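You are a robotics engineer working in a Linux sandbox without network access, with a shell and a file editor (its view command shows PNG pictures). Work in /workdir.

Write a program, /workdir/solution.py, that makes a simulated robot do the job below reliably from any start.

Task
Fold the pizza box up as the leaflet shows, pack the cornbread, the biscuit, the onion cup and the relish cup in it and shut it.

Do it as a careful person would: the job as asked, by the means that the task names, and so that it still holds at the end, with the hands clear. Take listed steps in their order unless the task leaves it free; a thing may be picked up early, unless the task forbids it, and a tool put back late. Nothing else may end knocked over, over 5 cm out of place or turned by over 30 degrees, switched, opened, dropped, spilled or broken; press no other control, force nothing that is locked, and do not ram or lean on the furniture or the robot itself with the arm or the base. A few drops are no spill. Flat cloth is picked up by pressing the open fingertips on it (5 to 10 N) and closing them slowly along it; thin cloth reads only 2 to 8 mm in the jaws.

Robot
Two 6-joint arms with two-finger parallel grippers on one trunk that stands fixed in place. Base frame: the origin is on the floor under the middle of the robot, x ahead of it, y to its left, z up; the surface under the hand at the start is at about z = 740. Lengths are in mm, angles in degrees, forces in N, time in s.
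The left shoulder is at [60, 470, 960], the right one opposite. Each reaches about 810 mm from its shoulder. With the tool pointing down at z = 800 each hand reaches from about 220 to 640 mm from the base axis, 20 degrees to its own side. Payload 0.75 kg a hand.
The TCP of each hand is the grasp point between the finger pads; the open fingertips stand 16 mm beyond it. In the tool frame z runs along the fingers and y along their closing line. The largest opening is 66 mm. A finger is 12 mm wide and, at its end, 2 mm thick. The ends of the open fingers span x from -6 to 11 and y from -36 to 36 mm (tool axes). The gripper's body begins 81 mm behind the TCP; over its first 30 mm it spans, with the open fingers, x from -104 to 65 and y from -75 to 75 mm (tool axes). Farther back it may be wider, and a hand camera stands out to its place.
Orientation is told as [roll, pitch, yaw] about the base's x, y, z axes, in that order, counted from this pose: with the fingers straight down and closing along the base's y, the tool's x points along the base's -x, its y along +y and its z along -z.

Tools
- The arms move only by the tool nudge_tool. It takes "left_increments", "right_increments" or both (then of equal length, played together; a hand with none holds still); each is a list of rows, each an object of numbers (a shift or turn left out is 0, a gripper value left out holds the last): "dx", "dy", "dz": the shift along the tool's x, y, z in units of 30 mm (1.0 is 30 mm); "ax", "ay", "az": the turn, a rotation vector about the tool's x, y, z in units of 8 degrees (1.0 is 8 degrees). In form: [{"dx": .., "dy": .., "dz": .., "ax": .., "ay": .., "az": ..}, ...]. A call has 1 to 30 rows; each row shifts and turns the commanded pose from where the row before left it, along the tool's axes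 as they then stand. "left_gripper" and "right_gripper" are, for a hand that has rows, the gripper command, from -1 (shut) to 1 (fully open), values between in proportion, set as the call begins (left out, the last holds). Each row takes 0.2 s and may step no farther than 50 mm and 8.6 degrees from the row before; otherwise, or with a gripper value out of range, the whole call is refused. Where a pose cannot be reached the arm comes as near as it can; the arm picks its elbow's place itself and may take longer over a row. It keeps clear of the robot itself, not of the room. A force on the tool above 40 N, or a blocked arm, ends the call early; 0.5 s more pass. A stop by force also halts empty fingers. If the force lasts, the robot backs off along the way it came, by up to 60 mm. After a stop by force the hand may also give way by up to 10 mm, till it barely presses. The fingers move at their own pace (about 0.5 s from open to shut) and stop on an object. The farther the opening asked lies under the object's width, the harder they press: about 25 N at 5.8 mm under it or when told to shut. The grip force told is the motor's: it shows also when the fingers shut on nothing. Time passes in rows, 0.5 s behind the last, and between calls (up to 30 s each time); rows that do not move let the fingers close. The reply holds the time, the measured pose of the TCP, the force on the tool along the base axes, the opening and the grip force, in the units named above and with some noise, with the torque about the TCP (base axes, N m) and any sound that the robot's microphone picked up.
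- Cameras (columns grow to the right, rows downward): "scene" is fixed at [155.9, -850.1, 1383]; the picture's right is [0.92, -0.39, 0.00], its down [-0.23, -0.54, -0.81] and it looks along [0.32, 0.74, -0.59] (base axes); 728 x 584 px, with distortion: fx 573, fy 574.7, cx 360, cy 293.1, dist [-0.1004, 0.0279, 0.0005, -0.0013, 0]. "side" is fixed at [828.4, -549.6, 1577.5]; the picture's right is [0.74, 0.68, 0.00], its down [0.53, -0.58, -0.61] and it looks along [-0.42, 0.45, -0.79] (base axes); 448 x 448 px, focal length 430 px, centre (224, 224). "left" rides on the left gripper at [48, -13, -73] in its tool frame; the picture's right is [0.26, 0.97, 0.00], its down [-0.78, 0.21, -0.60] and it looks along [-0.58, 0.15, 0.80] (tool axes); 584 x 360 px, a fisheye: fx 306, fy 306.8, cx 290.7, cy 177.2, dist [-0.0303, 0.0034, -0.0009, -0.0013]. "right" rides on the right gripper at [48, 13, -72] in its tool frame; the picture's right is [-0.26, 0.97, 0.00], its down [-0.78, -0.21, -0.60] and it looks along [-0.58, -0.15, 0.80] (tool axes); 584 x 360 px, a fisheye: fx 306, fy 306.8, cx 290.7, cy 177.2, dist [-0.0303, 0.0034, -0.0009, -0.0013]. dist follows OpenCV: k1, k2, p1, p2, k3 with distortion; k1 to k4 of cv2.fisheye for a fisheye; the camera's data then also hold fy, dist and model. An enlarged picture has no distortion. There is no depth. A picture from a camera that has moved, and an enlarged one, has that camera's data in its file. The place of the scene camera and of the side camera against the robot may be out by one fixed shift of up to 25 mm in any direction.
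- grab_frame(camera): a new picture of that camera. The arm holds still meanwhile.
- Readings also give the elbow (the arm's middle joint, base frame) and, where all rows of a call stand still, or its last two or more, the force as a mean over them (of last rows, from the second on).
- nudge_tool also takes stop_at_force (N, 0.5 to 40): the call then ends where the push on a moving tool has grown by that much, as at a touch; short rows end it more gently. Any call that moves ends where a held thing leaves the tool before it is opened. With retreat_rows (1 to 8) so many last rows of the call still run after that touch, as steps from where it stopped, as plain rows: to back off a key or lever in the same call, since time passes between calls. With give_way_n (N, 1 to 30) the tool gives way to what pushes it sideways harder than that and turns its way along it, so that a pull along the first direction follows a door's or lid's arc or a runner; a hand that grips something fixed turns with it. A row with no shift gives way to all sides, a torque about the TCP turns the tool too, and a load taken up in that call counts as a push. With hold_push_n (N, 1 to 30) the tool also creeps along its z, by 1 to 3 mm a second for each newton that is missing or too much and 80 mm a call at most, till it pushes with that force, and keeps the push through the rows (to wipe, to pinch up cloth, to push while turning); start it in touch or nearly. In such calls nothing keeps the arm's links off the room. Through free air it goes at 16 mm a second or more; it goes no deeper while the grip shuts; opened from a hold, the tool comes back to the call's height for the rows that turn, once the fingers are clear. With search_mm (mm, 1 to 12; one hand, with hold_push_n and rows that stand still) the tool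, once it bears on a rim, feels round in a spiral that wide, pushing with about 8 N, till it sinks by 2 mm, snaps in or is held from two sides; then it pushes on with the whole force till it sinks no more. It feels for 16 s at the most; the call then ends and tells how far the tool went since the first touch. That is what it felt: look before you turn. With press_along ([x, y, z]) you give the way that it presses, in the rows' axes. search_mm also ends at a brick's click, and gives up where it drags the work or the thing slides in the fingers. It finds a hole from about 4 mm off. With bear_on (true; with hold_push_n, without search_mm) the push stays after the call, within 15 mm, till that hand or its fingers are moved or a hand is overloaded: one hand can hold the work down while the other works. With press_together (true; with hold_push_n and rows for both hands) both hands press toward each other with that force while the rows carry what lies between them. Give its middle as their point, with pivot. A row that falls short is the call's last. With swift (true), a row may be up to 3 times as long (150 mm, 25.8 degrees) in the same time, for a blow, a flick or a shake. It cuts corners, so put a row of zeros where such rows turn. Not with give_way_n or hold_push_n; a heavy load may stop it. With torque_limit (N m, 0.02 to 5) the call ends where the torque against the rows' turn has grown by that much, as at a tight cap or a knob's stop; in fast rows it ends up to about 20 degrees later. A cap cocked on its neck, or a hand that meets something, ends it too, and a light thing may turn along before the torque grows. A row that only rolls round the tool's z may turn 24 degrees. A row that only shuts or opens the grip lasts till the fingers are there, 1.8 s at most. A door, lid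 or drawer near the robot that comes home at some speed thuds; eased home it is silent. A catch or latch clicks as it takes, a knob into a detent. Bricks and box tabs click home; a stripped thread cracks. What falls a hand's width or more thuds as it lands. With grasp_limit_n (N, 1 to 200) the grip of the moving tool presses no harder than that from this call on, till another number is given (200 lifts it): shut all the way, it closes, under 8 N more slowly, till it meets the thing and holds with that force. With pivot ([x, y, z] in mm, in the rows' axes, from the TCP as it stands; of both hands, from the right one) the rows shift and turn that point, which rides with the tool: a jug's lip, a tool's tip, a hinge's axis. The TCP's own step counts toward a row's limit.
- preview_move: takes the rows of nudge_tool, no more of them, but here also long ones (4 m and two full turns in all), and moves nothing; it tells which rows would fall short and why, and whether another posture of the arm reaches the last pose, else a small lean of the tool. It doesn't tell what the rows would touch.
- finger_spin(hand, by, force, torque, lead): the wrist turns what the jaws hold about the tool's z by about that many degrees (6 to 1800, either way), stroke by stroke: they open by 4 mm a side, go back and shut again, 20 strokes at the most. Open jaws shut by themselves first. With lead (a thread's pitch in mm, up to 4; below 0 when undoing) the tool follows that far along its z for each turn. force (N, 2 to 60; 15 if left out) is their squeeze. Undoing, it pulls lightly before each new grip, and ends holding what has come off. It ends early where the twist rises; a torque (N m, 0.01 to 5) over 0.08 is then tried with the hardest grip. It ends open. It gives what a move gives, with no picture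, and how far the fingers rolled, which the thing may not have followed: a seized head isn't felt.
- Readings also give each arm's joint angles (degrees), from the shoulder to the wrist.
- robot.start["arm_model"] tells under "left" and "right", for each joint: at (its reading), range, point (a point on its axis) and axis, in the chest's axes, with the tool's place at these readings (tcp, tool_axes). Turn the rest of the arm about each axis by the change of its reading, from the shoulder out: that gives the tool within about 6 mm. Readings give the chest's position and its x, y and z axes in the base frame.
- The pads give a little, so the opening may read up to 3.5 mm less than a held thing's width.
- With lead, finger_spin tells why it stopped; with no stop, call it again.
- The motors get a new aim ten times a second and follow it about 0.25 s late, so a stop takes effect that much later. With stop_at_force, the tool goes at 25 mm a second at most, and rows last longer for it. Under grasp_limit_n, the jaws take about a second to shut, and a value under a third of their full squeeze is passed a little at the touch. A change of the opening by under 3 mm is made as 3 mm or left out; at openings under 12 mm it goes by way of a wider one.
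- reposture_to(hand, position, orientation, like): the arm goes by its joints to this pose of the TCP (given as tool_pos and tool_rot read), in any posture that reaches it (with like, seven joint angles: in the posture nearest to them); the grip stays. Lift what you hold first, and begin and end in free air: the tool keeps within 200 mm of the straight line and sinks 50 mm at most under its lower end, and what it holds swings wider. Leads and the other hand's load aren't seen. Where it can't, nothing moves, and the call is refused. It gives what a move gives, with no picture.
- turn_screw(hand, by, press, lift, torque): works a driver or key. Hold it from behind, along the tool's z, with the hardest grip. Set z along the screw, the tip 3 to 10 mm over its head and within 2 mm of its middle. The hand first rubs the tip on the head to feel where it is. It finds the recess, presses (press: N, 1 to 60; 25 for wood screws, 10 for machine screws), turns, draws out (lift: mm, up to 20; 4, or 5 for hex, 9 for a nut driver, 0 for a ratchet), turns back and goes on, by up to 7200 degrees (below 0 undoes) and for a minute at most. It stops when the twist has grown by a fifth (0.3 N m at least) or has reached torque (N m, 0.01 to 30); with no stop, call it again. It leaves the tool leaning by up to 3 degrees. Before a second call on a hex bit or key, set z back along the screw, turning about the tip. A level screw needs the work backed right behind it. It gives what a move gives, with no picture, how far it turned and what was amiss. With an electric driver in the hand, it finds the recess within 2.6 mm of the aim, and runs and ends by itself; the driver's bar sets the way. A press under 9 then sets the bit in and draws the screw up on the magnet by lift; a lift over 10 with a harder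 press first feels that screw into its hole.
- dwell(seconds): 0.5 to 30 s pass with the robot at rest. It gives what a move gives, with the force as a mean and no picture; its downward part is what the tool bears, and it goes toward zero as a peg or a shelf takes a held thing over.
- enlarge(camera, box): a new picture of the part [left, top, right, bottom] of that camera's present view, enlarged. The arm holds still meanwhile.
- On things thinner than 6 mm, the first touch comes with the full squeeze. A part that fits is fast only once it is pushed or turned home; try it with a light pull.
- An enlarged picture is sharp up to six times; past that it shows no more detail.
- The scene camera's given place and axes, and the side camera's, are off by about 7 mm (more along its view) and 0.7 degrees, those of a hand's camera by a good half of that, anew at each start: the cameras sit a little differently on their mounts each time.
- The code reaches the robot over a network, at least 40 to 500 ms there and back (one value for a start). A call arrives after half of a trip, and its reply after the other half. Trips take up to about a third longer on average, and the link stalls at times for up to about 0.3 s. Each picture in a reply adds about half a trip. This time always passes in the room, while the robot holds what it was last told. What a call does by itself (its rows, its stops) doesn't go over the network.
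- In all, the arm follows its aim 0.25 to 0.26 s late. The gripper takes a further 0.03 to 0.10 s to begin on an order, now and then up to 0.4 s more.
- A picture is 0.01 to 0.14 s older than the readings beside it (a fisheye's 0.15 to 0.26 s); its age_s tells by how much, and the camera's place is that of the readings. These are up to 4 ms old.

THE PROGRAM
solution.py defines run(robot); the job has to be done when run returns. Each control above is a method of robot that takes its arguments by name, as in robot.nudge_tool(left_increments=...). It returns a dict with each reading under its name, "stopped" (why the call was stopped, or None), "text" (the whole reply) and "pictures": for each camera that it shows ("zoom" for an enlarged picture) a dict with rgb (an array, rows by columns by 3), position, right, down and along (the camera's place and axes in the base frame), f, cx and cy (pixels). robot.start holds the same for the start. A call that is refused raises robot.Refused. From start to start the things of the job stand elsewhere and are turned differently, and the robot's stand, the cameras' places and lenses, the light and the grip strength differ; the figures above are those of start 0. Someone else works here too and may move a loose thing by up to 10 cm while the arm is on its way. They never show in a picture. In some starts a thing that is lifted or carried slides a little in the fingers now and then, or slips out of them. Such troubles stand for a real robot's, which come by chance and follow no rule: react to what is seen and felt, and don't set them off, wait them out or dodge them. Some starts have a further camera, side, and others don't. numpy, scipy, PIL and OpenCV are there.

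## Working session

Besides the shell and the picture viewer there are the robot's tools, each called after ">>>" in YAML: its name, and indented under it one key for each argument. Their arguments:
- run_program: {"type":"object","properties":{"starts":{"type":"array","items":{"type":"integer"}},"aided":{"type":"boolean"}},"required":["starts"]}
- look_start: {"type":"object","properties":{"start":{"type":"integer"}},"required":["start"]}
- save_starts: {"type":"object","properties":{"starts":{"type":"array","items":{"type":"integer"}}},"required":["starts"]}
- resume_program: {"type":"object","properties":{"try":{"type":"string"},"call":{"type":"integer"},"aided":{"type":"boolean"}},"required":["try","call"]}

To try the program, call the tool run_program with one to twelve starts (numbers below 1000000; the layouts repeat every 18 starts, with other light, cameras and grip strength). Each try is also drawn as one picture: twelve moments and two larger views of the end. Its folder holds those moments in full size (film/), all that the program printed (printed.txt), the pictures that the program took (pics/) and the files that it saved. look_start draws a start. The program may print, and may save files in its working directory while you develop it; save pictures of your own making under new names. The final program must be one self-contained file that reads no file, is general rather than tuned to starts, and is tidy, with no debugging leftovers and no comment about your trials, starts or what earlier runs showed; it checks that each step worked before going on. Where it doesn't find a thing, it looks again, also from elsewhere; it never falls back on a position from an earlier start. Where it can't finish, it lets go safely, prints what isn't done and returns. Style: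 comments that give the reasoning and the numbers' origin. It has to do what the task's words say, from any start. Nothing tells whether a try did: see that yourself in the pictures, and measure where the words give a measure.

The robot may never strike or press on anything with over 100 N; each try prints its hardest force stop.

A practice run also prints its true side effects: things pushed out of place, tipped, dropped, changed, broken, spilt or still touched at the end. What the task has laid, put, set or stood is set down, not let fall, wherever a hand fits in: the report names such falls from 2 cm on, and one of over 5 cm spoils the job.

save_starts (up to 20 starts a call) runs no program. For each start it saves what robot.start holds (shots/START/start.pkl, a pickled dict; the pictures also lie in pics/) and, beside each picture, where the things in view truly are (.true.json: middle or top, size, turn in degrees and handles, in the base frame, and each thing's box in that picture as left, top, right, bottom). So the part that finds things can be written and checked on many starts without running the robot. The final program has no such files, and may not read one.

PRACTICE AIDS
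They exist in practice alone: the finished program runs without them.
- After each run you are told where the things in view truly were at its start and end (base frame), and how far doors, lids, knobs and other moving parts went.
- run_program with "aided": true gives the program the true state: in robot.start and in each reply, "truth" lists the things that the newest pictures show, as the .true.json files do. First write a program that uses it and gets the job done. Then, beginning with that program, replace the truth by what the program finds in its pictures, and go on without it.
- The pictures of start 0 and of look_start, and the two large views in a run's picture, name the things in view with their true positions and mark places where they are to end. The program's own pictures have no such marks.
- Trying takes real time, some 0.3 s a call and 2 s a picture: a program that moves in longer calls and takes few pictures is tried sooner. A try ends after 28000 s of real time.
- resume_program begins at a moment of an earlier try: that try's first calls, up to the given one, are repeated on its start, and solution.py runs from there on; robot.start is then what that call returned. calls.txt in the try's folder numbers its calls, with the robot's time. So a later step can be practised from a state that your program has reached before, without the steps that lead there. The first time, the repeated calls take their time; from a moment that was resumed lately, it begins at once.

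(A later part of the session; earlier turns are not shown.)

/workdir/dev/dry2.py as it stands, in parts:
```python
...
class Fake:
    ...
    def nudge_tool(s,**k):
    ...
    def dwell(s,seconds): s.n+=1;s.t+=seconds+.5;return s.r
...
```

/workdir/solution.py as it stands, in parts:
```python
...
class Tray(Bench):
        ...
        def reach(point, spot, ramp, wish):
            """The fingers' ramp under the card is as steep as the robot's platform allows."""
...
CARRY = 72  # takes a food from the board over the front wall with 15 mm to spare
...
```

View /tmp/show.png

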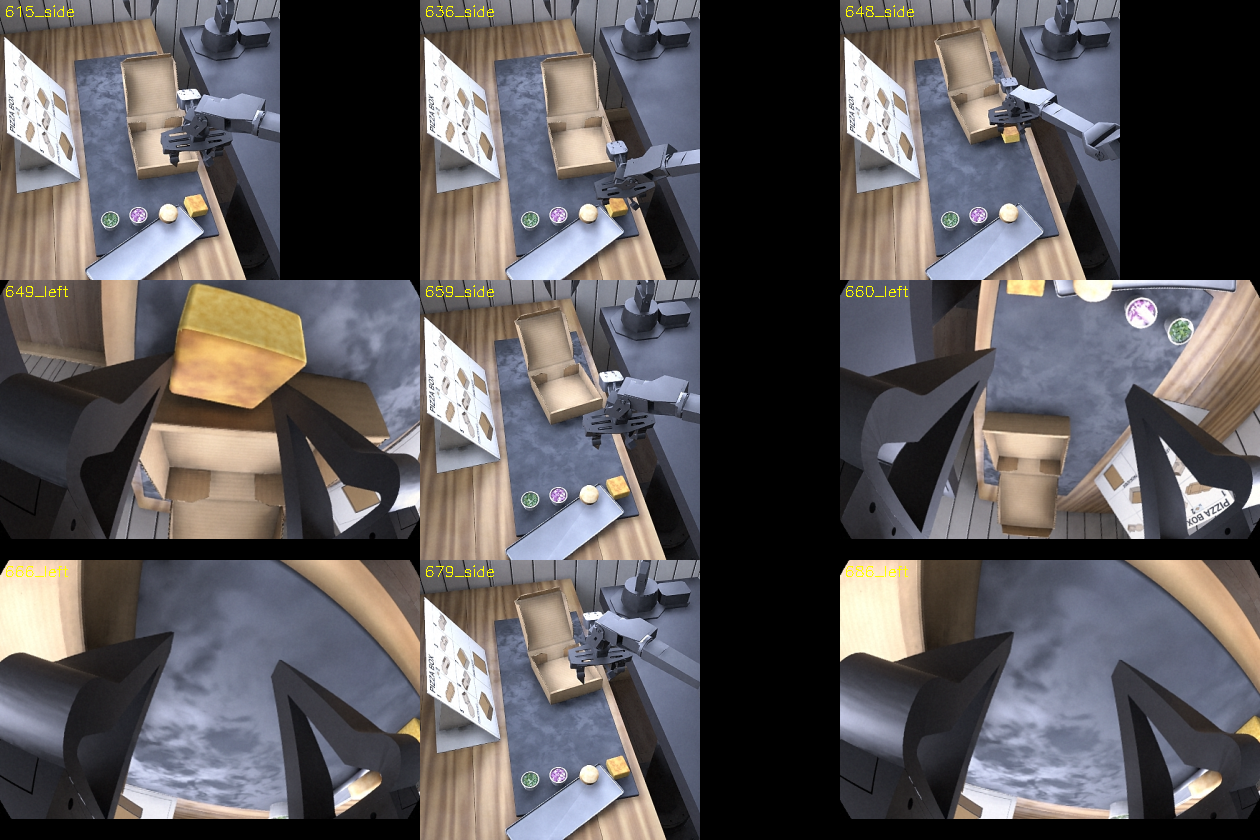

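```bash
cd /workdir
grep -h -E '^(GENTLE|GRIP_DEPTH|CARRY)' runs/061_start1/solution.py; ls runs | grep 060 | tr '\n' ' '; cat > dev/x_grip.py <<'EOF'
import numpy as np
from scipy.spatial.transform import Rotation
F=FORCE
def run(robot):
    r=robot.start
    R=Rotation.from_euler('xyz',r['left_tool_rot'],degrees=True).as_matrix()@np.diag([-1.,1,-1])
    def row(z): return dict(zip(('dx','dy','dz'),(R.T@[0,0,z/30]).tolist()))
    def show(w,r):
        t=[t for t in r.get('truth') or [] if t['name']=='cornbread']
        print(w,r['clock'],r['left_tool_pos'][2],r['left_opening'],r['left_grasp_force'],t and (t[0]['centre'],t[0]['tilt']),(r['stopped'] or '')[:30])
    show('grip',robot.nudge_tool(left_increments=[row(0)]*8,left_gripper=-1,grasp_limit_n=F))
    show('dwell',robot.dwell(seconds=.5))
    for k in range(5):
        r=robot.nudge_tool(left_increments=[row(8)]*2);show('up',r)
        if r['stopped']: return
    for k in range(3): show('dwell',robot.dwell(seconds=3))
    show('down',robot.nudge_tool(left_increments=[row(-8)]*10))
    show('open',robot.nudge_tool(left_increments=[row(0)]*5,left_gripper=1))
    show('off',robot.nudge_tool(left_increments=[row(15)]*4))
EOF
sed 's/FORCE/3.5/' dev/x_grip.py > solution.py
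```

```text
GENTLE = 3.5  # soft food dents from 7 N on, and the grip overshoots a little at the touch
CARRY = 68  # takes a food from the board over the front wall with a centimetre to spare
060_start13 060_start15 060_start16 060_start2 060_start3 060_start5 060_start6 060_start9 
```

>>> resume_program:
  try: "064_start35"
  call: 596
  aided: true

```text
start 35: the program ran to its end; ended at 1114 s after 4 calls; force stops 0; side effects: none; picture: runs/066_start35/film.png
truly, at the start (base frame, mm): pizza box middle [439.0, -195.0, 753.0], turned -180.0 degrees; cornbread middle [319.0, 116.0, 766.0], turned -88.0 degrees; pizza box inside top [439.0, -197.0, 755.0], turned -180.0 degrees; biscuit middle [399.0, 137.0, 775.0], turned 90.0 degrees; onion cup middle [483.0, 163.0, 770.0], turned 83.0 degrees; relish cup middle [550.0, 136.0, 773.0], turned 84.0 degrees; pizza box right front ear middle [321.0, -73.0, 753.0], turned to -0.0 degrees (shut 90.0, open 0.0); pizza box right side middle [321.0, -196.0, 753.0], turned to 0.0 degrees (shut 90.0, open 0.0); pizza box front wall middle [439.0, -72.0, 753.0], turned to -0.0 degrees (shut 90.0, open 0.0); pizza box wall top middle [438.0, -42.0, 753.0], turned to 0.0 degrees (shut 90.0, open 0.0); black packing board middle [440.0, -217.0, 746.0], turned -90.0 degrees; pizza box inner wall middle [438.0, -13.0, 753.0], turned to 0.0 degrees (shut 90.0, open 0.0); sheet pan middle [418.0, 188.0, 757.0], turned 79.0 degrees; pizza box right back ear middle [322.0, -318.0, 753.0], turned to 0.0 degrees (shut 90.0, open 0.0); pizza box back wall middle [440.0, -318.0, 753.0], turned to 0.0 degrees (shut 90.0, open 0.0); pizza box left front ear middle [557.0, -72.0, 753.0], turned to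 -0.0 degrees (shut 90.0, open 0.0)
truly, at the end (base frame, mm): pizza box middle [379.0, -59.0, 754.0], turned -179.0 degrees; cornbread middle [321.0, 117.0, 766.0], turned -87.0 degrees; pizza box inside top [379.0, -60.0, 755.0], turned -179.0 degrees; biscuit middle [399.0, 137.0, 775.0], turned 90.0 degrees; onion cup middle [482.0, 164.0, 770.0], turned 83.0 degrees; relish cup middle [547.0, 137.0, 773.0], turned 85.0 degrees; pizza box right front ear middle [315.0, 34.0, 780.0], turned to 89.6 degrees (shut 90.0, open 0.0); pizza box wall top middle [378.0, 35.0, 806.0], turned to 95.0 degrees (shut 90.0, open 0.0); pizza box front wall middle [378.0, 38.0, 780.0], turned to 89.5 degrees (shut 90.0, open 0.0); pizza box inner wall middle [378.0, 31.0, 780.0], turned to 84.3 degrees (shut 90.0, open 0.0); sheet pan middle [417.0, 188.0, 757.0], turned 79.0 degrees; pizza box left front ear middle [440.0, 36.0, 780.0], turned to 89.6 degrees (shut 90.0, open 0.0); pizza box lid flap middle [382.0, -299.0, 945.0], turned to 78.3 degrees (shut 90.0, open 0.0); pizza box right side middle [287.0, -60.0, 780.0], turned to 89.8 degrees (shut 90.0, open 0.0); pizza box left side middle [470.0, -57.0, 780.0], turned to 89.8 degrees (shut 90.0, open 0.0); pizza box lid middle [381.0, -255.0, 858.0], turned to 11.3 degrees (shut 90.0, open 0.0)
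truly, parts that move: pizza box right front ear turns from 90 (shut) to 0 (open) degrees: -0 at the start, -4.4 to 145.1 on the way, 89.6 at the end; pizza box right side turns from 90 (shut) to 0 (open) degrees: 0 at the start, 0 to 137.6 on the way, 89.8 at the end; pizza box front wall turns from 90 (shut) to 0 (open) degrees: -0 at the start, -5.2 to 90.4 on the way, 89.5 at the end; pizza box wall top turns from 90 (shut) to 0 (open) degrees: 0 at the start, -0.1 to 95.1 on the way, 95 at the end; pizza box inner wall turns from 90 (shut) to 0 (open) degrees: 0 at the start, 0 to 109.5 on the way, 84.3 at the end; pizza box right back ear turns from 90 (shut) to 0 (open) degrees: 0 at the start, -4.6 to 150.2 on the way, 88.8 at the end; pizza box back wall turns from 90 (shut) to 0 (open) degrees: 0 at the start, 0 to 39.2 on the way, 39.2 at the end; pizza box left front ear turns from 90 (shut) to 0 (open) degrees: -0 at the start, -5 to 145.3 on the way, 89.6 at the end
grip 1110.4 786.4 49.0 1.8 ([321.0, 116.0, 766.0], 0) 
dwell 1111.5 786.7 49.0 2.2 ([322.0, 116.0, 767.0], 0) 
up 1112.6 800.8 49.6 3.3 ([321.0, 117.0, 766.0], 0) 
up 1114.3 817.1 29.1 0.0 ([321.0, 117.0, 766.0], 0) stopped in row 2 (left hand):
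```

```bash
cd /workdir && ls && wc -l src/* && cat dev/x_grip.py && cat src/h_pack.py
```

```text
dev
keep
pics
runs
shots
solution.py
src
start0
   74 src/a_base.py
  325 src/b_arm.py
  420 src/c_vision.py
  111 src/d_food.py
  117 src/e_bench.py
  309 src/f_fold.py
  206 src/g_lid.py
  134 src/h_pack.py
  111 src/j_job.py
 1807 total
import numpy as np
from scipy.spatial.transform import Rotation
F=FORCE
def run(robot):
    r=robot.start
    R=Rotation.from_euler('xyz',r['left_tool_rot'],degrees=True).as_matrix()@np.diag([-1.,1,-1])
    def row(z): return dict(zip(('dx','dy','dz'),(R.T@[0,0,z/30]).tolist()))
    def show(w,r):
        t=[t for t in r.get('truth') or [] if t['name']=='cornbread']
        print(w,r['clock'],r['left_tool_pos'][2],r['left_opening'],r['left_grasp_force'],t and (t[0]['centre'],t[0]['tilt']),(r['stopped'] or '')[:30])
    show('grip',robot.nudge_tool(left_increments=[row(0)]*8,left_gripper=-1,grasp_limit_n=F))
    show('dwell',robot.dwell(seconds=.5))
    for k in range(5):
        r=robot.nudge_tool(left_increments=[row(8)]*2);show('up',r)
        if r['stopped']: return
    for k in range(3): show('dwell',robot.dwell(seconds=3))
    show('down',robot.nudge_tool(left_increments=[row(-8)]*10))
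    show('open',robot.nudge_tool(left_increments=[row(0)]*5,left_gripper=1))
    show('off',robot.nudge_tool(left_increments=[row(15)]*4))


# ------------------------------------------------------------------ packing

GENTLE = 3.5  # soft food dents from 7 N on, and the grip overshoots a little at the touch
GRIP_DEPTH = 10  # of the pads under the food's top: the fingertips then clear the pan's rim
CARRY = 72  # takes a food from the board over the front wall with 15 mm to spare
# Where the left hand overlooks its side of the table from, counted from WORK_MIDDLE.
SURVEY = (-40, 160, 170), (50, 330, 170), (-30, 430, 170), (30, 540, 190)


class Packer(Lid):
    """Packs the food with the left hand.  A food's place is its top's middle and its yaw."""

    def __init__(self, robot):
        super().__init__(robot)
        self.places = {}
        self.mistaken = {food: [] for food in FOODS}  # places that a close look ruled out

    def survey(self):
        """Seek the foods whose place is not known, in the box and out of it."""
        views = []
        for place in SURVEY:
            self.left.travel(self.left.lean(Aim(WORK_MIDDLE + place, ACROSS["left"]), X, 18), OPEN)
            self.rig.wait(0.5)
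            views.append(self.eyes.view("left"))
        views += self.glance()
        middle = vec(460, 130, self.box.origin[2] + 33)  # of all that the left hand reaches
        for food in FOODS:
            if food not in self.places:
                for merit, place in find_food(food, views, self.box, middle, (260, 350)):
                    ruled_out = any(norm(place[:2] - at) < 10 for at in self.mistaken[food])
                    if merit > 0.08 and not ruled_out:
                        self.places.setdefault(food, place)

    def find_again(self, food, near):
        """Look from close by, where a food has a merit of 0.25 to 0.8.  Someone may have
        moved it by 10 cm."""
        self.rig.wait(0.5)
        finds = find_food(food, self.glance("left"), self.box, near, (102, 102))
        merit, place = max(((merit - norm((place - near)[:2]) / 1000, place)
                            for merit, place in finds), key=lambda find: find[0])
        if merit < 0.18:
            raise StepFailed(f"the {food.name} is not where it was")
        place[3] = near[3] + (0 if food.is_round else (place[3] - near[3] + 90) % 180 - 90)
        return place

    def plan_grip(self, food, place):
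        """Aims for taking the food and for putting it down, with one tilt, so that it
        stays level.  Of those in reach, the one with most room round the fingers."""
        things = np.vstack([self.box.points(EDGE_OWNER, EDGE_PLACE)] + [
            at[:3] + top_rim(other)[0] @ turn(UP, at[3]).T for other, at in self.places.items()])
        yaws = (np.arange(-90, 121, 10) if food.is_round else
                place[3] % 90 + np.arange(-180, 91, 90))
        options = []
        for yaw in yaws:
            lengthwise = not food.is_round and abs(sin(yaw - place[3])) > 0.5
            for tilt in range(0, 45, 4):
                axes = turn(X, -tilt) @ ACROSS["left"]
                take = Aim(place[:3] - UP * GRIP_DEPTH, turn(UP, yaw) @ axes, PADS)
                put = self.box.aim((*food.slot, CARD + food.height - GRIP_DEPTH), axes, PADS)
                way = take, raised(take, CARRY), raised(put, CARRY), put
                if all(map(self.left.reaches, way)):
                    merit = min(room(take, things), 10) - tilt / 8 - abs(yaw) / 30 - 3 * lengthwise
                    options.append((merit, take, put))
        if not options:
            raise StepFailed(f"the {food.name} is out of reach")
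        return max(options, key=lambda option: option[0])[1:]

    def reach_for(self, food):
        """Go down round the food once it is seen from just above to be still there."""
        if food not in self.places:
            self.survey()
        if food not in self.places:
            raise StepFailed(f"the {food.name} is nowhere to be seen")
        place = self.places.pop(food)
        for _ in range(4):
            take, put = self.plan_grip(food, place)
            self.left.travel(raised(take, CARRY + 10), OPEN)
            self.left.move(raised(take, 40), step=15)
            self.mistaken[food].append(place[:2])
            miss = self.find_again(food, place) - place
            place = place + miss
            if norm(miss[:2]) < 7 and abs(miss[3]) < 10:
                self.mistaken[food].clear()
                take = Aim(take.point + miss[:3], turn(UP, miss[3]) @ take.axes, PADS)
                self.left.home_in(raised(take, 24), 6)
                lead = self.left.aim.point - raised(take, 24).point
                self.left.home_in(take, 8, lead * (1, 1, 0))
                return take, put
            self.left.lift(CARRY - 30)
        raise StepFailed(f"the {food.name} does not keep its place")

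    def holds(self, food):
        return self.left.opening > food.width - 12

    def pack(self, food):
        left = self.left

        def check():
            self.rig.wait(0.5)
            if not self.holds(food):
                raise StepFailed(f"the {food.name} is not in the hand")

        take, put = self.reach_for(food)
        left.jaws(0, 8, grasp_limit_n=GENTLE)
        # The food hangs the lower the higher the fingers have really come to lie on it.
        take, put = (raised(aim, left.where(PADS)[2] - take.point[2]) for aim in (take, put))
        height = put.point[2] - CARD + CARRY
        over = [raised(aim, height - aim.point[2]) for aim in (take, put)]
        try:
            check()
            left.move(over[0], *over, check=check)
            left.move(raised(put, 36), step=12, check=check)
            self.check_still(left)
            down = put._replace(point=put.point + left.correction(left.aim))
            left.move(down, step=6, check=check)
            check()
        except StepFailed:
            if self.holds(food):
                left.move(raised(left.aim, height - left.aim.point[2]))
                left.move(over[0], over[0], take, step=15)
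            raise
        finally:
            left.jaws(max(food.width, left.opening + 2) + 8, 5)
            left.move(raised(left.aim, 50), step=12, grasp_limit_n=200)
        left.shift(vec(0, 15, 5))  # brings the whole food into the hand's picture
        self.places[food] = self.find_again(food, np.r_[put.point + UP * GRIP_DEPTH, 0])

    def is_packed(self, food):
        if food not in self.places:
            return False
        off = self.places[food][:3] - self.box.at(*food.slot, CARD + food.height)
        return norm(off[:2]) < 15 and abs(off[2]) < 9
```

```bash
cd /workdir && cat src/a_base.py src/b_arm.py
```

```text
"""Fold the pizza box as the leaflet shows, pack the four foods in it and shut it.

Lengths are in mm, angles in degrees (joint angles in radians), forces in N.

The readings put the fingertips up to a centimetre from where they are, and the
card is 3 mm thick.  So the flat blank first serves as a calibration target for
both arms and all cameras.  After that a hinged model of the box is fitted to
fresh pictures before each step, to aim it, and after it, to check it.
"""
from collections import namedtuple
from contextlib import suppress
from functools import partial

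import cv2
import numpy as np
from scipy.spatial.transform import Rotation


# ---------------------------------------------------------------- geometry

def vec(*values):
    return np.array(values, float)


X, Y, UP = np.eye(3)
ZERO = np.zeros(3)


def cos(degrees):
    return np.cos(np.radians(degrees))


def sin(degrees):
    return np.sin(np.radians(degrees))


def norm(v):
    return np.linalg.norm(v, axis=-1)


def unit(v):
    return v / np.maximum(norm(v), 1e-9)[..., None]


def dot(a, b):
    return (a * b).sum(-1)


def turn(axis, degrees=1.0):
    """Rotation matrix for a turn by length(axis) * degrees about the axis."""
    return cv2.Rodrigues(np.radians(degrees) * np.asarray(axis, float))[0]


def turn_between(a, b):
    """Rotation vector, in the axes a, that takes the axes a to the axes b."""
    return Rotation.from_matrix(a.T @ b).as_rotvec(degrees=True)


def tool_axes(pointing, closing):
    """Axes of a hand whose fingers point and close along the given ways."""
    z = unit(pointing)
    y = unit(closing - z * (closing @ z))
    return np.stack([np.cross(y, z), y, z], 1)


def steps(first, last, count):
    """Even steps that leave out the first value and end on the last."""
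    return np.linspace(first, last, count + 1)[1:]


class StepFailed(Exception):
    """A step did not come out as it should."""


# -------------------------------------------------------------------- arms

# Shoulders, link lengths and joint ranges are those of robot.start["arm_model"],
# with the upper arm counted as the straight line from shoulder to elbow.
SHOULDER = {"left": vec(60, 470, 960), "right": vec(60, -470, 960)}
UPPER_ARM, FOREARM, HAND = 305.9, 300.0, 199.7
# The ranges, less a margin for calibration and load, and clear of the straight
# elbow and the straight wrist.
JOINT_LOW = np.radians([-170, -60, 22, -168, 12, -168])
JOINT_HIGH = np.radians([170, 77, 160, 168, 121, 168])

# Each joint's stiffness (N m / rad), its sag under the arm's own weight
# (rad / N m) and the lag that friction leaves (rad): commands against readings.
STIFFNESS = vec(150, 265, 227, 20, 45, 10)
SAG = np.radians([0, 0.12, 0.17, 0.5, 0.5, 0])
FRICTION_LAG = np.radians([0.19, 0.65, 0.57, 0.22, 0.18, 0.37])

DOWN = tool_axes(-UP, Y)
# Fingers closing along x, with the camera's housing turned away from the shoulder.
ACROSS = {"right": tool_axes(-UP, -X), "left": tool_axes(-UP, X)}
OPEN = 66
TIP, PADS = vec(2, 0, 16), vec(2, 0, 11)  # between the fingertips and the pads, in tool axes

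# Rail, motor, camera housing and wrist as blocks (x, y, z ranges in tool axes).
HAND_BLOCKS = [((-20, 20), (-75, 75), (-102, -72)), ((-28, 66), (-30, 30), (-140, -76)),
               ((-108, -25), (-22, 22), (-140, -94)), ((-30, 30), (-35, 35), (-225, -140))]
HAND_CORNERS = np.array([[(x, y, z) for x in xs for y in ys for z in zs]
                         for xs, ys, zs in HAND_BLOCKS], float)
# The robot keeps its hands off its platform: out of these x below these z (preview_move).
PLATFORM = (187, 843), (167, 900)

# Put the hand's `spot` (tool axes) on `point` and have it push there with `force`.
Aim = namedtuple("Aim", "point axes spot force", defaults=(TIP, ZERO))


def links(hand, q):
    """Axis of each joint, a point on each axis, and the tool's axes."""
    axes, place = np.eye(3), SHOULDER[hand]
    ways, places = [], []
    for way, angle, length in zip((UP, Y, Y, UP, Y, UP), q, (0, UPPER_ARM, FOREARM, 0, 0, 0)):
        ways.append(axes @ way)
        places.append(place)
        axes = axes @ turn(way, np.degrees(angle))
        place = place + axes[:, 2] * length
    return np.array(ways), np.array(places), axes


def forward(hand, q):
    _, places, axes = links(hand, q)
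    return places[5] + axes[:, 2] * HAND, axes


def inverse(hand, tcp, axes):
    wrist = tcp - axes[:, 2] * HAND - SHOULDER[hand]
    elbow = np.arccos(np.clip((wrist @ wrist - UPPER_ARM ** 2 - FOREARM ** 2)
                              / (2 * UPPER_ARM * FOREARM), -1, 1))
    waist = np.arctan2(wrist[1], wrist[0])
    shoulder = (np.arctan2(norm(wrist[:2]), wrist[2])
                - np.arctan2(FOREARM * np.sin(elbow), UPPER_ARM + FOREARM * np.cos(elbow)))
    m = (turn(UP, np.degrees(waist)) @ turn(Y, np.degrees(shoulder + elbow))).T @ axes
    return vec(waist, shoulder, elbow, np.arctan2(m[1, 2], m[0, 2]),
               np.arccos(np.clip(m[2, 2], -1, 1)), np.arctan2(m[2, 1], -m[2, 0]))


def own_weight(hand, q):
    """Torque of the arm's weight on each joint (N m); each link weighs about 0.8 kg."""
    ways, places, axes = links(hand, q)
    torque = np.zeros(6)
    for joints, mass, middle in ((2, 0.8, places[1:3].mean(0)), (3, 0.75, places[2:4].mean(0)),
                                 (6, 0.8, places[5] + axes @ vec(-6, 0, 100))):
        torque[:joints] += mass * 9.81e-3 * dot(ways, np.cross(UP, middle - places))[:joints]
    return torque


def finger(axes, way, opening=OPEN, back=0):
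    """Spot on the pad of the finger that lies toward `way`, `back` behind its tip.

    The pads stand 5.5 degrees (a slope of 0.096) apart from the tool's axis."""
    return TIP + vec(0, np.sign(axes[:, 1] @ way) * (opening / 2 + 0.096 * back), -back)


def room(aim, points):
    """About how far the open hand at this aim keeps from the nearest of the points."""
    points = (points - aim.point) @ aim.axes + aim.spot
    x, y, z = (points - TIP).T
    y = np.abs(y) - OPEN / 2
    fingers = np.max([z, -z - 80, np.abs(x) - 5 + 0.325 * z, -y - 0.096 * z, y - 2 + 0.445 * z], 0)
    low, high = HAND_CORNERS.min(1)[:, None], HAND_CORNERS.max(1)[:, None]
    return min(fingers.min(), np.maximum(low - points, points - high).max(-1).min())


class Arm:
    """One arm, moved by true poses: misreading, sag and friction are made up for."""

    def __init__(self, rig, name):
        self.rig, self.name = rig, name
        self.misreading = np.zeros(12)  # each joint's offset, then its flex per N m
        self.lead = np.zeros(6)
        self.guess_command()
        self.rest_here()

    def read_pose(self):
        turned = Rotation.from_euler("xyz", self.rig.reply[self.name + "_tool_rot"], degrees=True)
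        return vec(*self.rig.reply[self.name + "_tool_pos"]), turned.as_matrix() @ DOWN

    def read_joints(self):
        return inverse(self.name, *self.read_pose())

    def joint_error(self, q, misreading=None):
        offset, flex = np.split(self.misreading if misreading is None else misreading, 2)
        return np.radians(offset + flex * own_weight(self.name, q))

    def joints(self):
        q = self.read_joints()
        return q + self.joint_error(q)

    def where(self, spot=TIP):
        tcp, axes = forward(self.name, self.joints())
        return tcp + axes @ spot

    @property
    def opening(self):
        return self.rig.reply[self.name + "_opening"]

    def rest_here(self):
        self.aim = Aim(self.where(), forward(self.name, self.joints())[1])

    def guess_command(self):
        """Rows count from the commanded pose, which is not told.  At the start and after
        a stop it is about the measured one less the sag."""
        q = self.read_joints()
        self.sent, self.is_guessed = forward(self.name, q - SAG * own_weight(self.name, q)), True

    def confirm_command(self):
        """Make that guess true by commanding it outright, which takes free air."""
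        if self.is_guessed:
            turned = Rotation.from_matrix(self.sent[1] @ DOWN.T).as_euler("xyz", degrees=True)
            self.rig.call("reposture_to", hand=self.name, position=self.sent[0].tolist(),
                          orientation=turned.tolist(),
                          like=self.rig.reply[self.name + "_joint angles"])
            self.is_guessed = bool(self.rig.reply["stopped"])

    def joints_for(self, aim):
        return inverse(self.name, aim.point - aim.axes @ aim.spot, aim.axes)

    def reaches(self, aim):
        q = self.joints_for(aim)
        return np.all((q > JOINT_LOW) & (q < JOINT_HIGH))

    def clears_platform(self, aim):
        q = self.joints_for(aim)
        tcp, axes = forward(self.name, q - self.joint_error(q) - SAG * own_weight(self.name, q))
        x, _, z = (tcp + HAND_CORNERS @ axes.T).T
        return not any(np.any((x < front) & (z < top)) for front, top in PLATFORM)

    def lean(self, aim, about, wish=0):
        """The aim, tilted about an axis by as near to `wish` as the arm can reach."""
        for angle in sorted(range(-56, 57), key=lambda a: abs(a - wish)):
            tilted = aim._replace(axes=turn(about, angle) @ aim.axes)
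            if self.reaches(tilted):
                return tilted
        raise StepFailed(f"the {self.name} hand cannot reach {aim.point.round()}")

    def radial(self, point, tilt):
        """Tool axes tilted straight away from the shoulder, as reaches farthest."""
        out = unit((point - SHOULDER[self.name]) * [1, 1, 0])
        return tool_axes(out * sin(tilt) - UP * cos(tilt), np.cross(UP, out))

    def hulls(self):
        """Corner points of convex pieces that cover the arm, the fingers first."""
        _, places, axes = links(self.name, self.joints())
        gap = self.opening / 2
        pieces = [[(2 + a * half, side * (gap + y), 16 - back) for a in (-1, 1)
                   for back, half, ys in ((-2, 7, (-2, 4)), (70, 30, (4, 34))) for y in ys]
                  for side in (-1, 1)]
        pieces += list(HAND_CORNERS)
        pieces = [places[5] + (np.array(piece) + UP * HAND) @ axes.T for piece in pieces]
        ball = np.vstack([np.eye(3), -np.eye(3)]) * 70
        return pieces + [np.vstack([a + ball, b + ball]) for a, b in (
            (places[1] - UP * 120, places[1]), places[1:3], places[2:4])]

    def command_for(self, aim):
        """The pose to command so that the soft joints come to rest on the aim."""
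        q = self.joints_for(aim)
        self.lead = np.clip(self.lead + 4 * (q - self.joints_for(self.aim)),
                            -FRICTION_LAG, FRICTION_LAG)
        self.aim = aim
        ways, places, _ = links(self.name, q)
        push = np.cross(ways, aim.point - places) @ aim.force / 1000 / STIFFNESS
        return forward(self.name, q - self.joint_error(q) - SAG * own_weight(self.name, q)
                       + self.lead + push)

    def row_to(self, aim):
        """The next row; what it has beyond a row's limits is left to the rows after it."""
        (tcp, axes), (goal, goal_axes) = self.sent, self.command_for(aim)
        shift, spin = axes.T @ (goal - tcp), turn_between(axes, goal_axes)
        share = 1 / max(1, norm(shift) / 49, norm(spin) / 8.5)
        self.sent = tcp + axes @ shift * share, axes @ turn(spin, share)
        values = np.r_[shift / 30, spin / 8] * share
        return dict(zip(("dx", "dy", "dz", "ax", "ay", "az"), values.tolist()))

    def path(self, aims, step=25):
        """Straight lines through the aims, cut into rows of `step` mm, 7 degrees, 5 N."""
        rows, last = [], self.aim
        for aim in aims:
            start = last.point + last.axes @ (aim.spot - last.spot)
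            spin = turn_between(last.axes, aim.axes)
            count = int(np.ceil(max(1, norm(aim.point - start) / step, norm(spin) / 7,
                                    norm(aim.force - last.force) / 5)))
            rows += [Aim(start + (aim.point - start) * k, last.axes @ turn(spin, k), aim.spot,
                         last.force + (aim.force - last.force) * k) for k in steps(0, 1, count)]
            last = aim
        return rows

    def swing(self, aim):
        """Rows for a long way through free air: by the joints, so that none passes its
        range, but never dipping under the straight line."""
        q0, q1 = self.joints_for(self.aim), self.joints_for(aim)
        z0 = (self.aim.point + self.aim.axes @ (aim.spot - self.aim.spot))[2]
        aims = []
        for k in steps(0, 1, 1 + int(np.degrees(np.abs(q1 - q0).max()) / 12)):
            tcp, axes = forward(self.name, q0 + (q1 - q0) * k)
            point = tcp + axes @ aim.spot
            point[2] = max(point[2], z0 + (aim.point[2] - z0) * k)
            aims.append(Aim(point, axes, aim.spot))
        return self.path(aims, 35)

    def move(self, *aims, step=25, jaws=None, **options):
        self.rig.play({self: self.path(aims, step)}, {self: jaws}, **options)

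    def travel(self, aim, jaws=None):
        self.rig.play({self: self.swing(aim)}, {self: jaws})

    def correction(self, aim):
        """With friction made up for already, the whole of what is missing would overshoot."""
        return 0.6 * (aim.point - self.where(aim.spot))

    def home_in(self, aim, step, lead=ZERO):
        """Move to the aim, and make up for what the readings then show to be missing."""
        self.move(aim._replace(point=aim.point + lead), step=step)
        for _ in range(2):
            miss = norm(aim.point - self.where(aim.spot))
            if miss > 13:
                raise StepFailed(f"something is in the {self.name} hand's way")
            if miss > 2.5:
                self.shift(self.correction(aim))

    def shift(self, by, step=25, jaws=None):
        self.move(self.aim._replace(point=self.aim.point + by), step=step, jaws=jaws)

    def lift(self, height, jaws=None):
        self.move(raised(self.aim, 0), raised(self.aim, height), jaws=jaws)

    def press(self, force):
        self.move(self.aim._replace(force=force))

    def close_onto_finger(self, aim=None):
        """Shut the jaws while the finger that is aimed keeps its place."""
        aim = aim or self.aim
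        for opening in (44, 22, 0):
            self.move(aim._replace(spot=aim.spot * (1, opening / OPEN, 1)), step=4, jaws=opening)

    def jaws(self, opening, rows=3, **options):
        self.rig.play({self: [self.aim] * rows}, {self: opening}, **options)

    def let_go(self):
        if self.opening < 27:
            self.press(ZERO)
            self.jaws(48)


def raised(aim, height):
    return aim._replace(point=aim.point + UP * height, force=ZERO)


class Rig:
    """The robot: both arms, the latest reply, and what has been heard."""

    def __init__(self, robot):
        self.robot, self.reply = robot, robot.start
        self.fixed_cameras = [c for c in ("scene", "side") if c in robot.start["pictures"]]
        self.clicks = 0
        self.arms = {name: Arm(self, name) for name in SHOULDER}

    def call(self, control, **arguments):
        try:
            news = getattr(self.robot, control)(**arguments)
        except self.robot.Refused as refusal:
            news = {"stopped": f"the robot refused: {refusal}", "text": ""}
        self.reply = {**self.reply, **news}  # a picture comes without readings
        self.clicks += sum(line.count("click") for line in self.reply["text"].split("\n")
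                           if line.startswith("heard"))

    def wait(self, seconds):
        self.call("dwell", seconds=seconds)

    def play(self, paths, jaws=None, check=None, **options):
        """Run rows for one arm or both together; the shorter path holds its end.
        `check` is called when the robot reports that a held thing has left the hand."""
        count, done = max(map(len, paths.values())), 0
        while done < count:
            rows = range(done, min(count, done + 30))
            arguments = {arm.name + "_increments": [arm.row_to(path[min(k, len(path) - 1)])
                                                    for k in rows] for arm, path in paths.items()}
            for arm, opening in (jaws or {}).items():
                if opening is not None:
                    arguments[arm.name + "_gripper"] = float(np.clip(opening / OPEN, 0, 1) * 2 - 1)
            self.call("nudge_tool", **arguments, **options)
            stopped = self.reply["stopped"]
            if not stopped and "out of reach" not in self.reply["text"]:
                done = rows.stop
                continue
            holds = {arm: [arm.aim] for arm in self.arms.values()}
            for name, arm in self.arms.items():
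                if stopped or name + " hand out of reach" in self.reply["text"]:
                    arm.guess_command()
                    arm.rest_here()
            if not stopped or "left the tool" not in stopped:
                raise StepFailed(stopped or "a pose was out of reach")
            # This stop also comes when a pinched panel merely bears on one pad alone.
            # Then go on, with both hands' pushes renewed.
            if check:
                check()
            done += int(stopped.split("row ")[1].split()[0]) - 1 if "row " in stopped else 0
            paths = {**holds, **paths}
```

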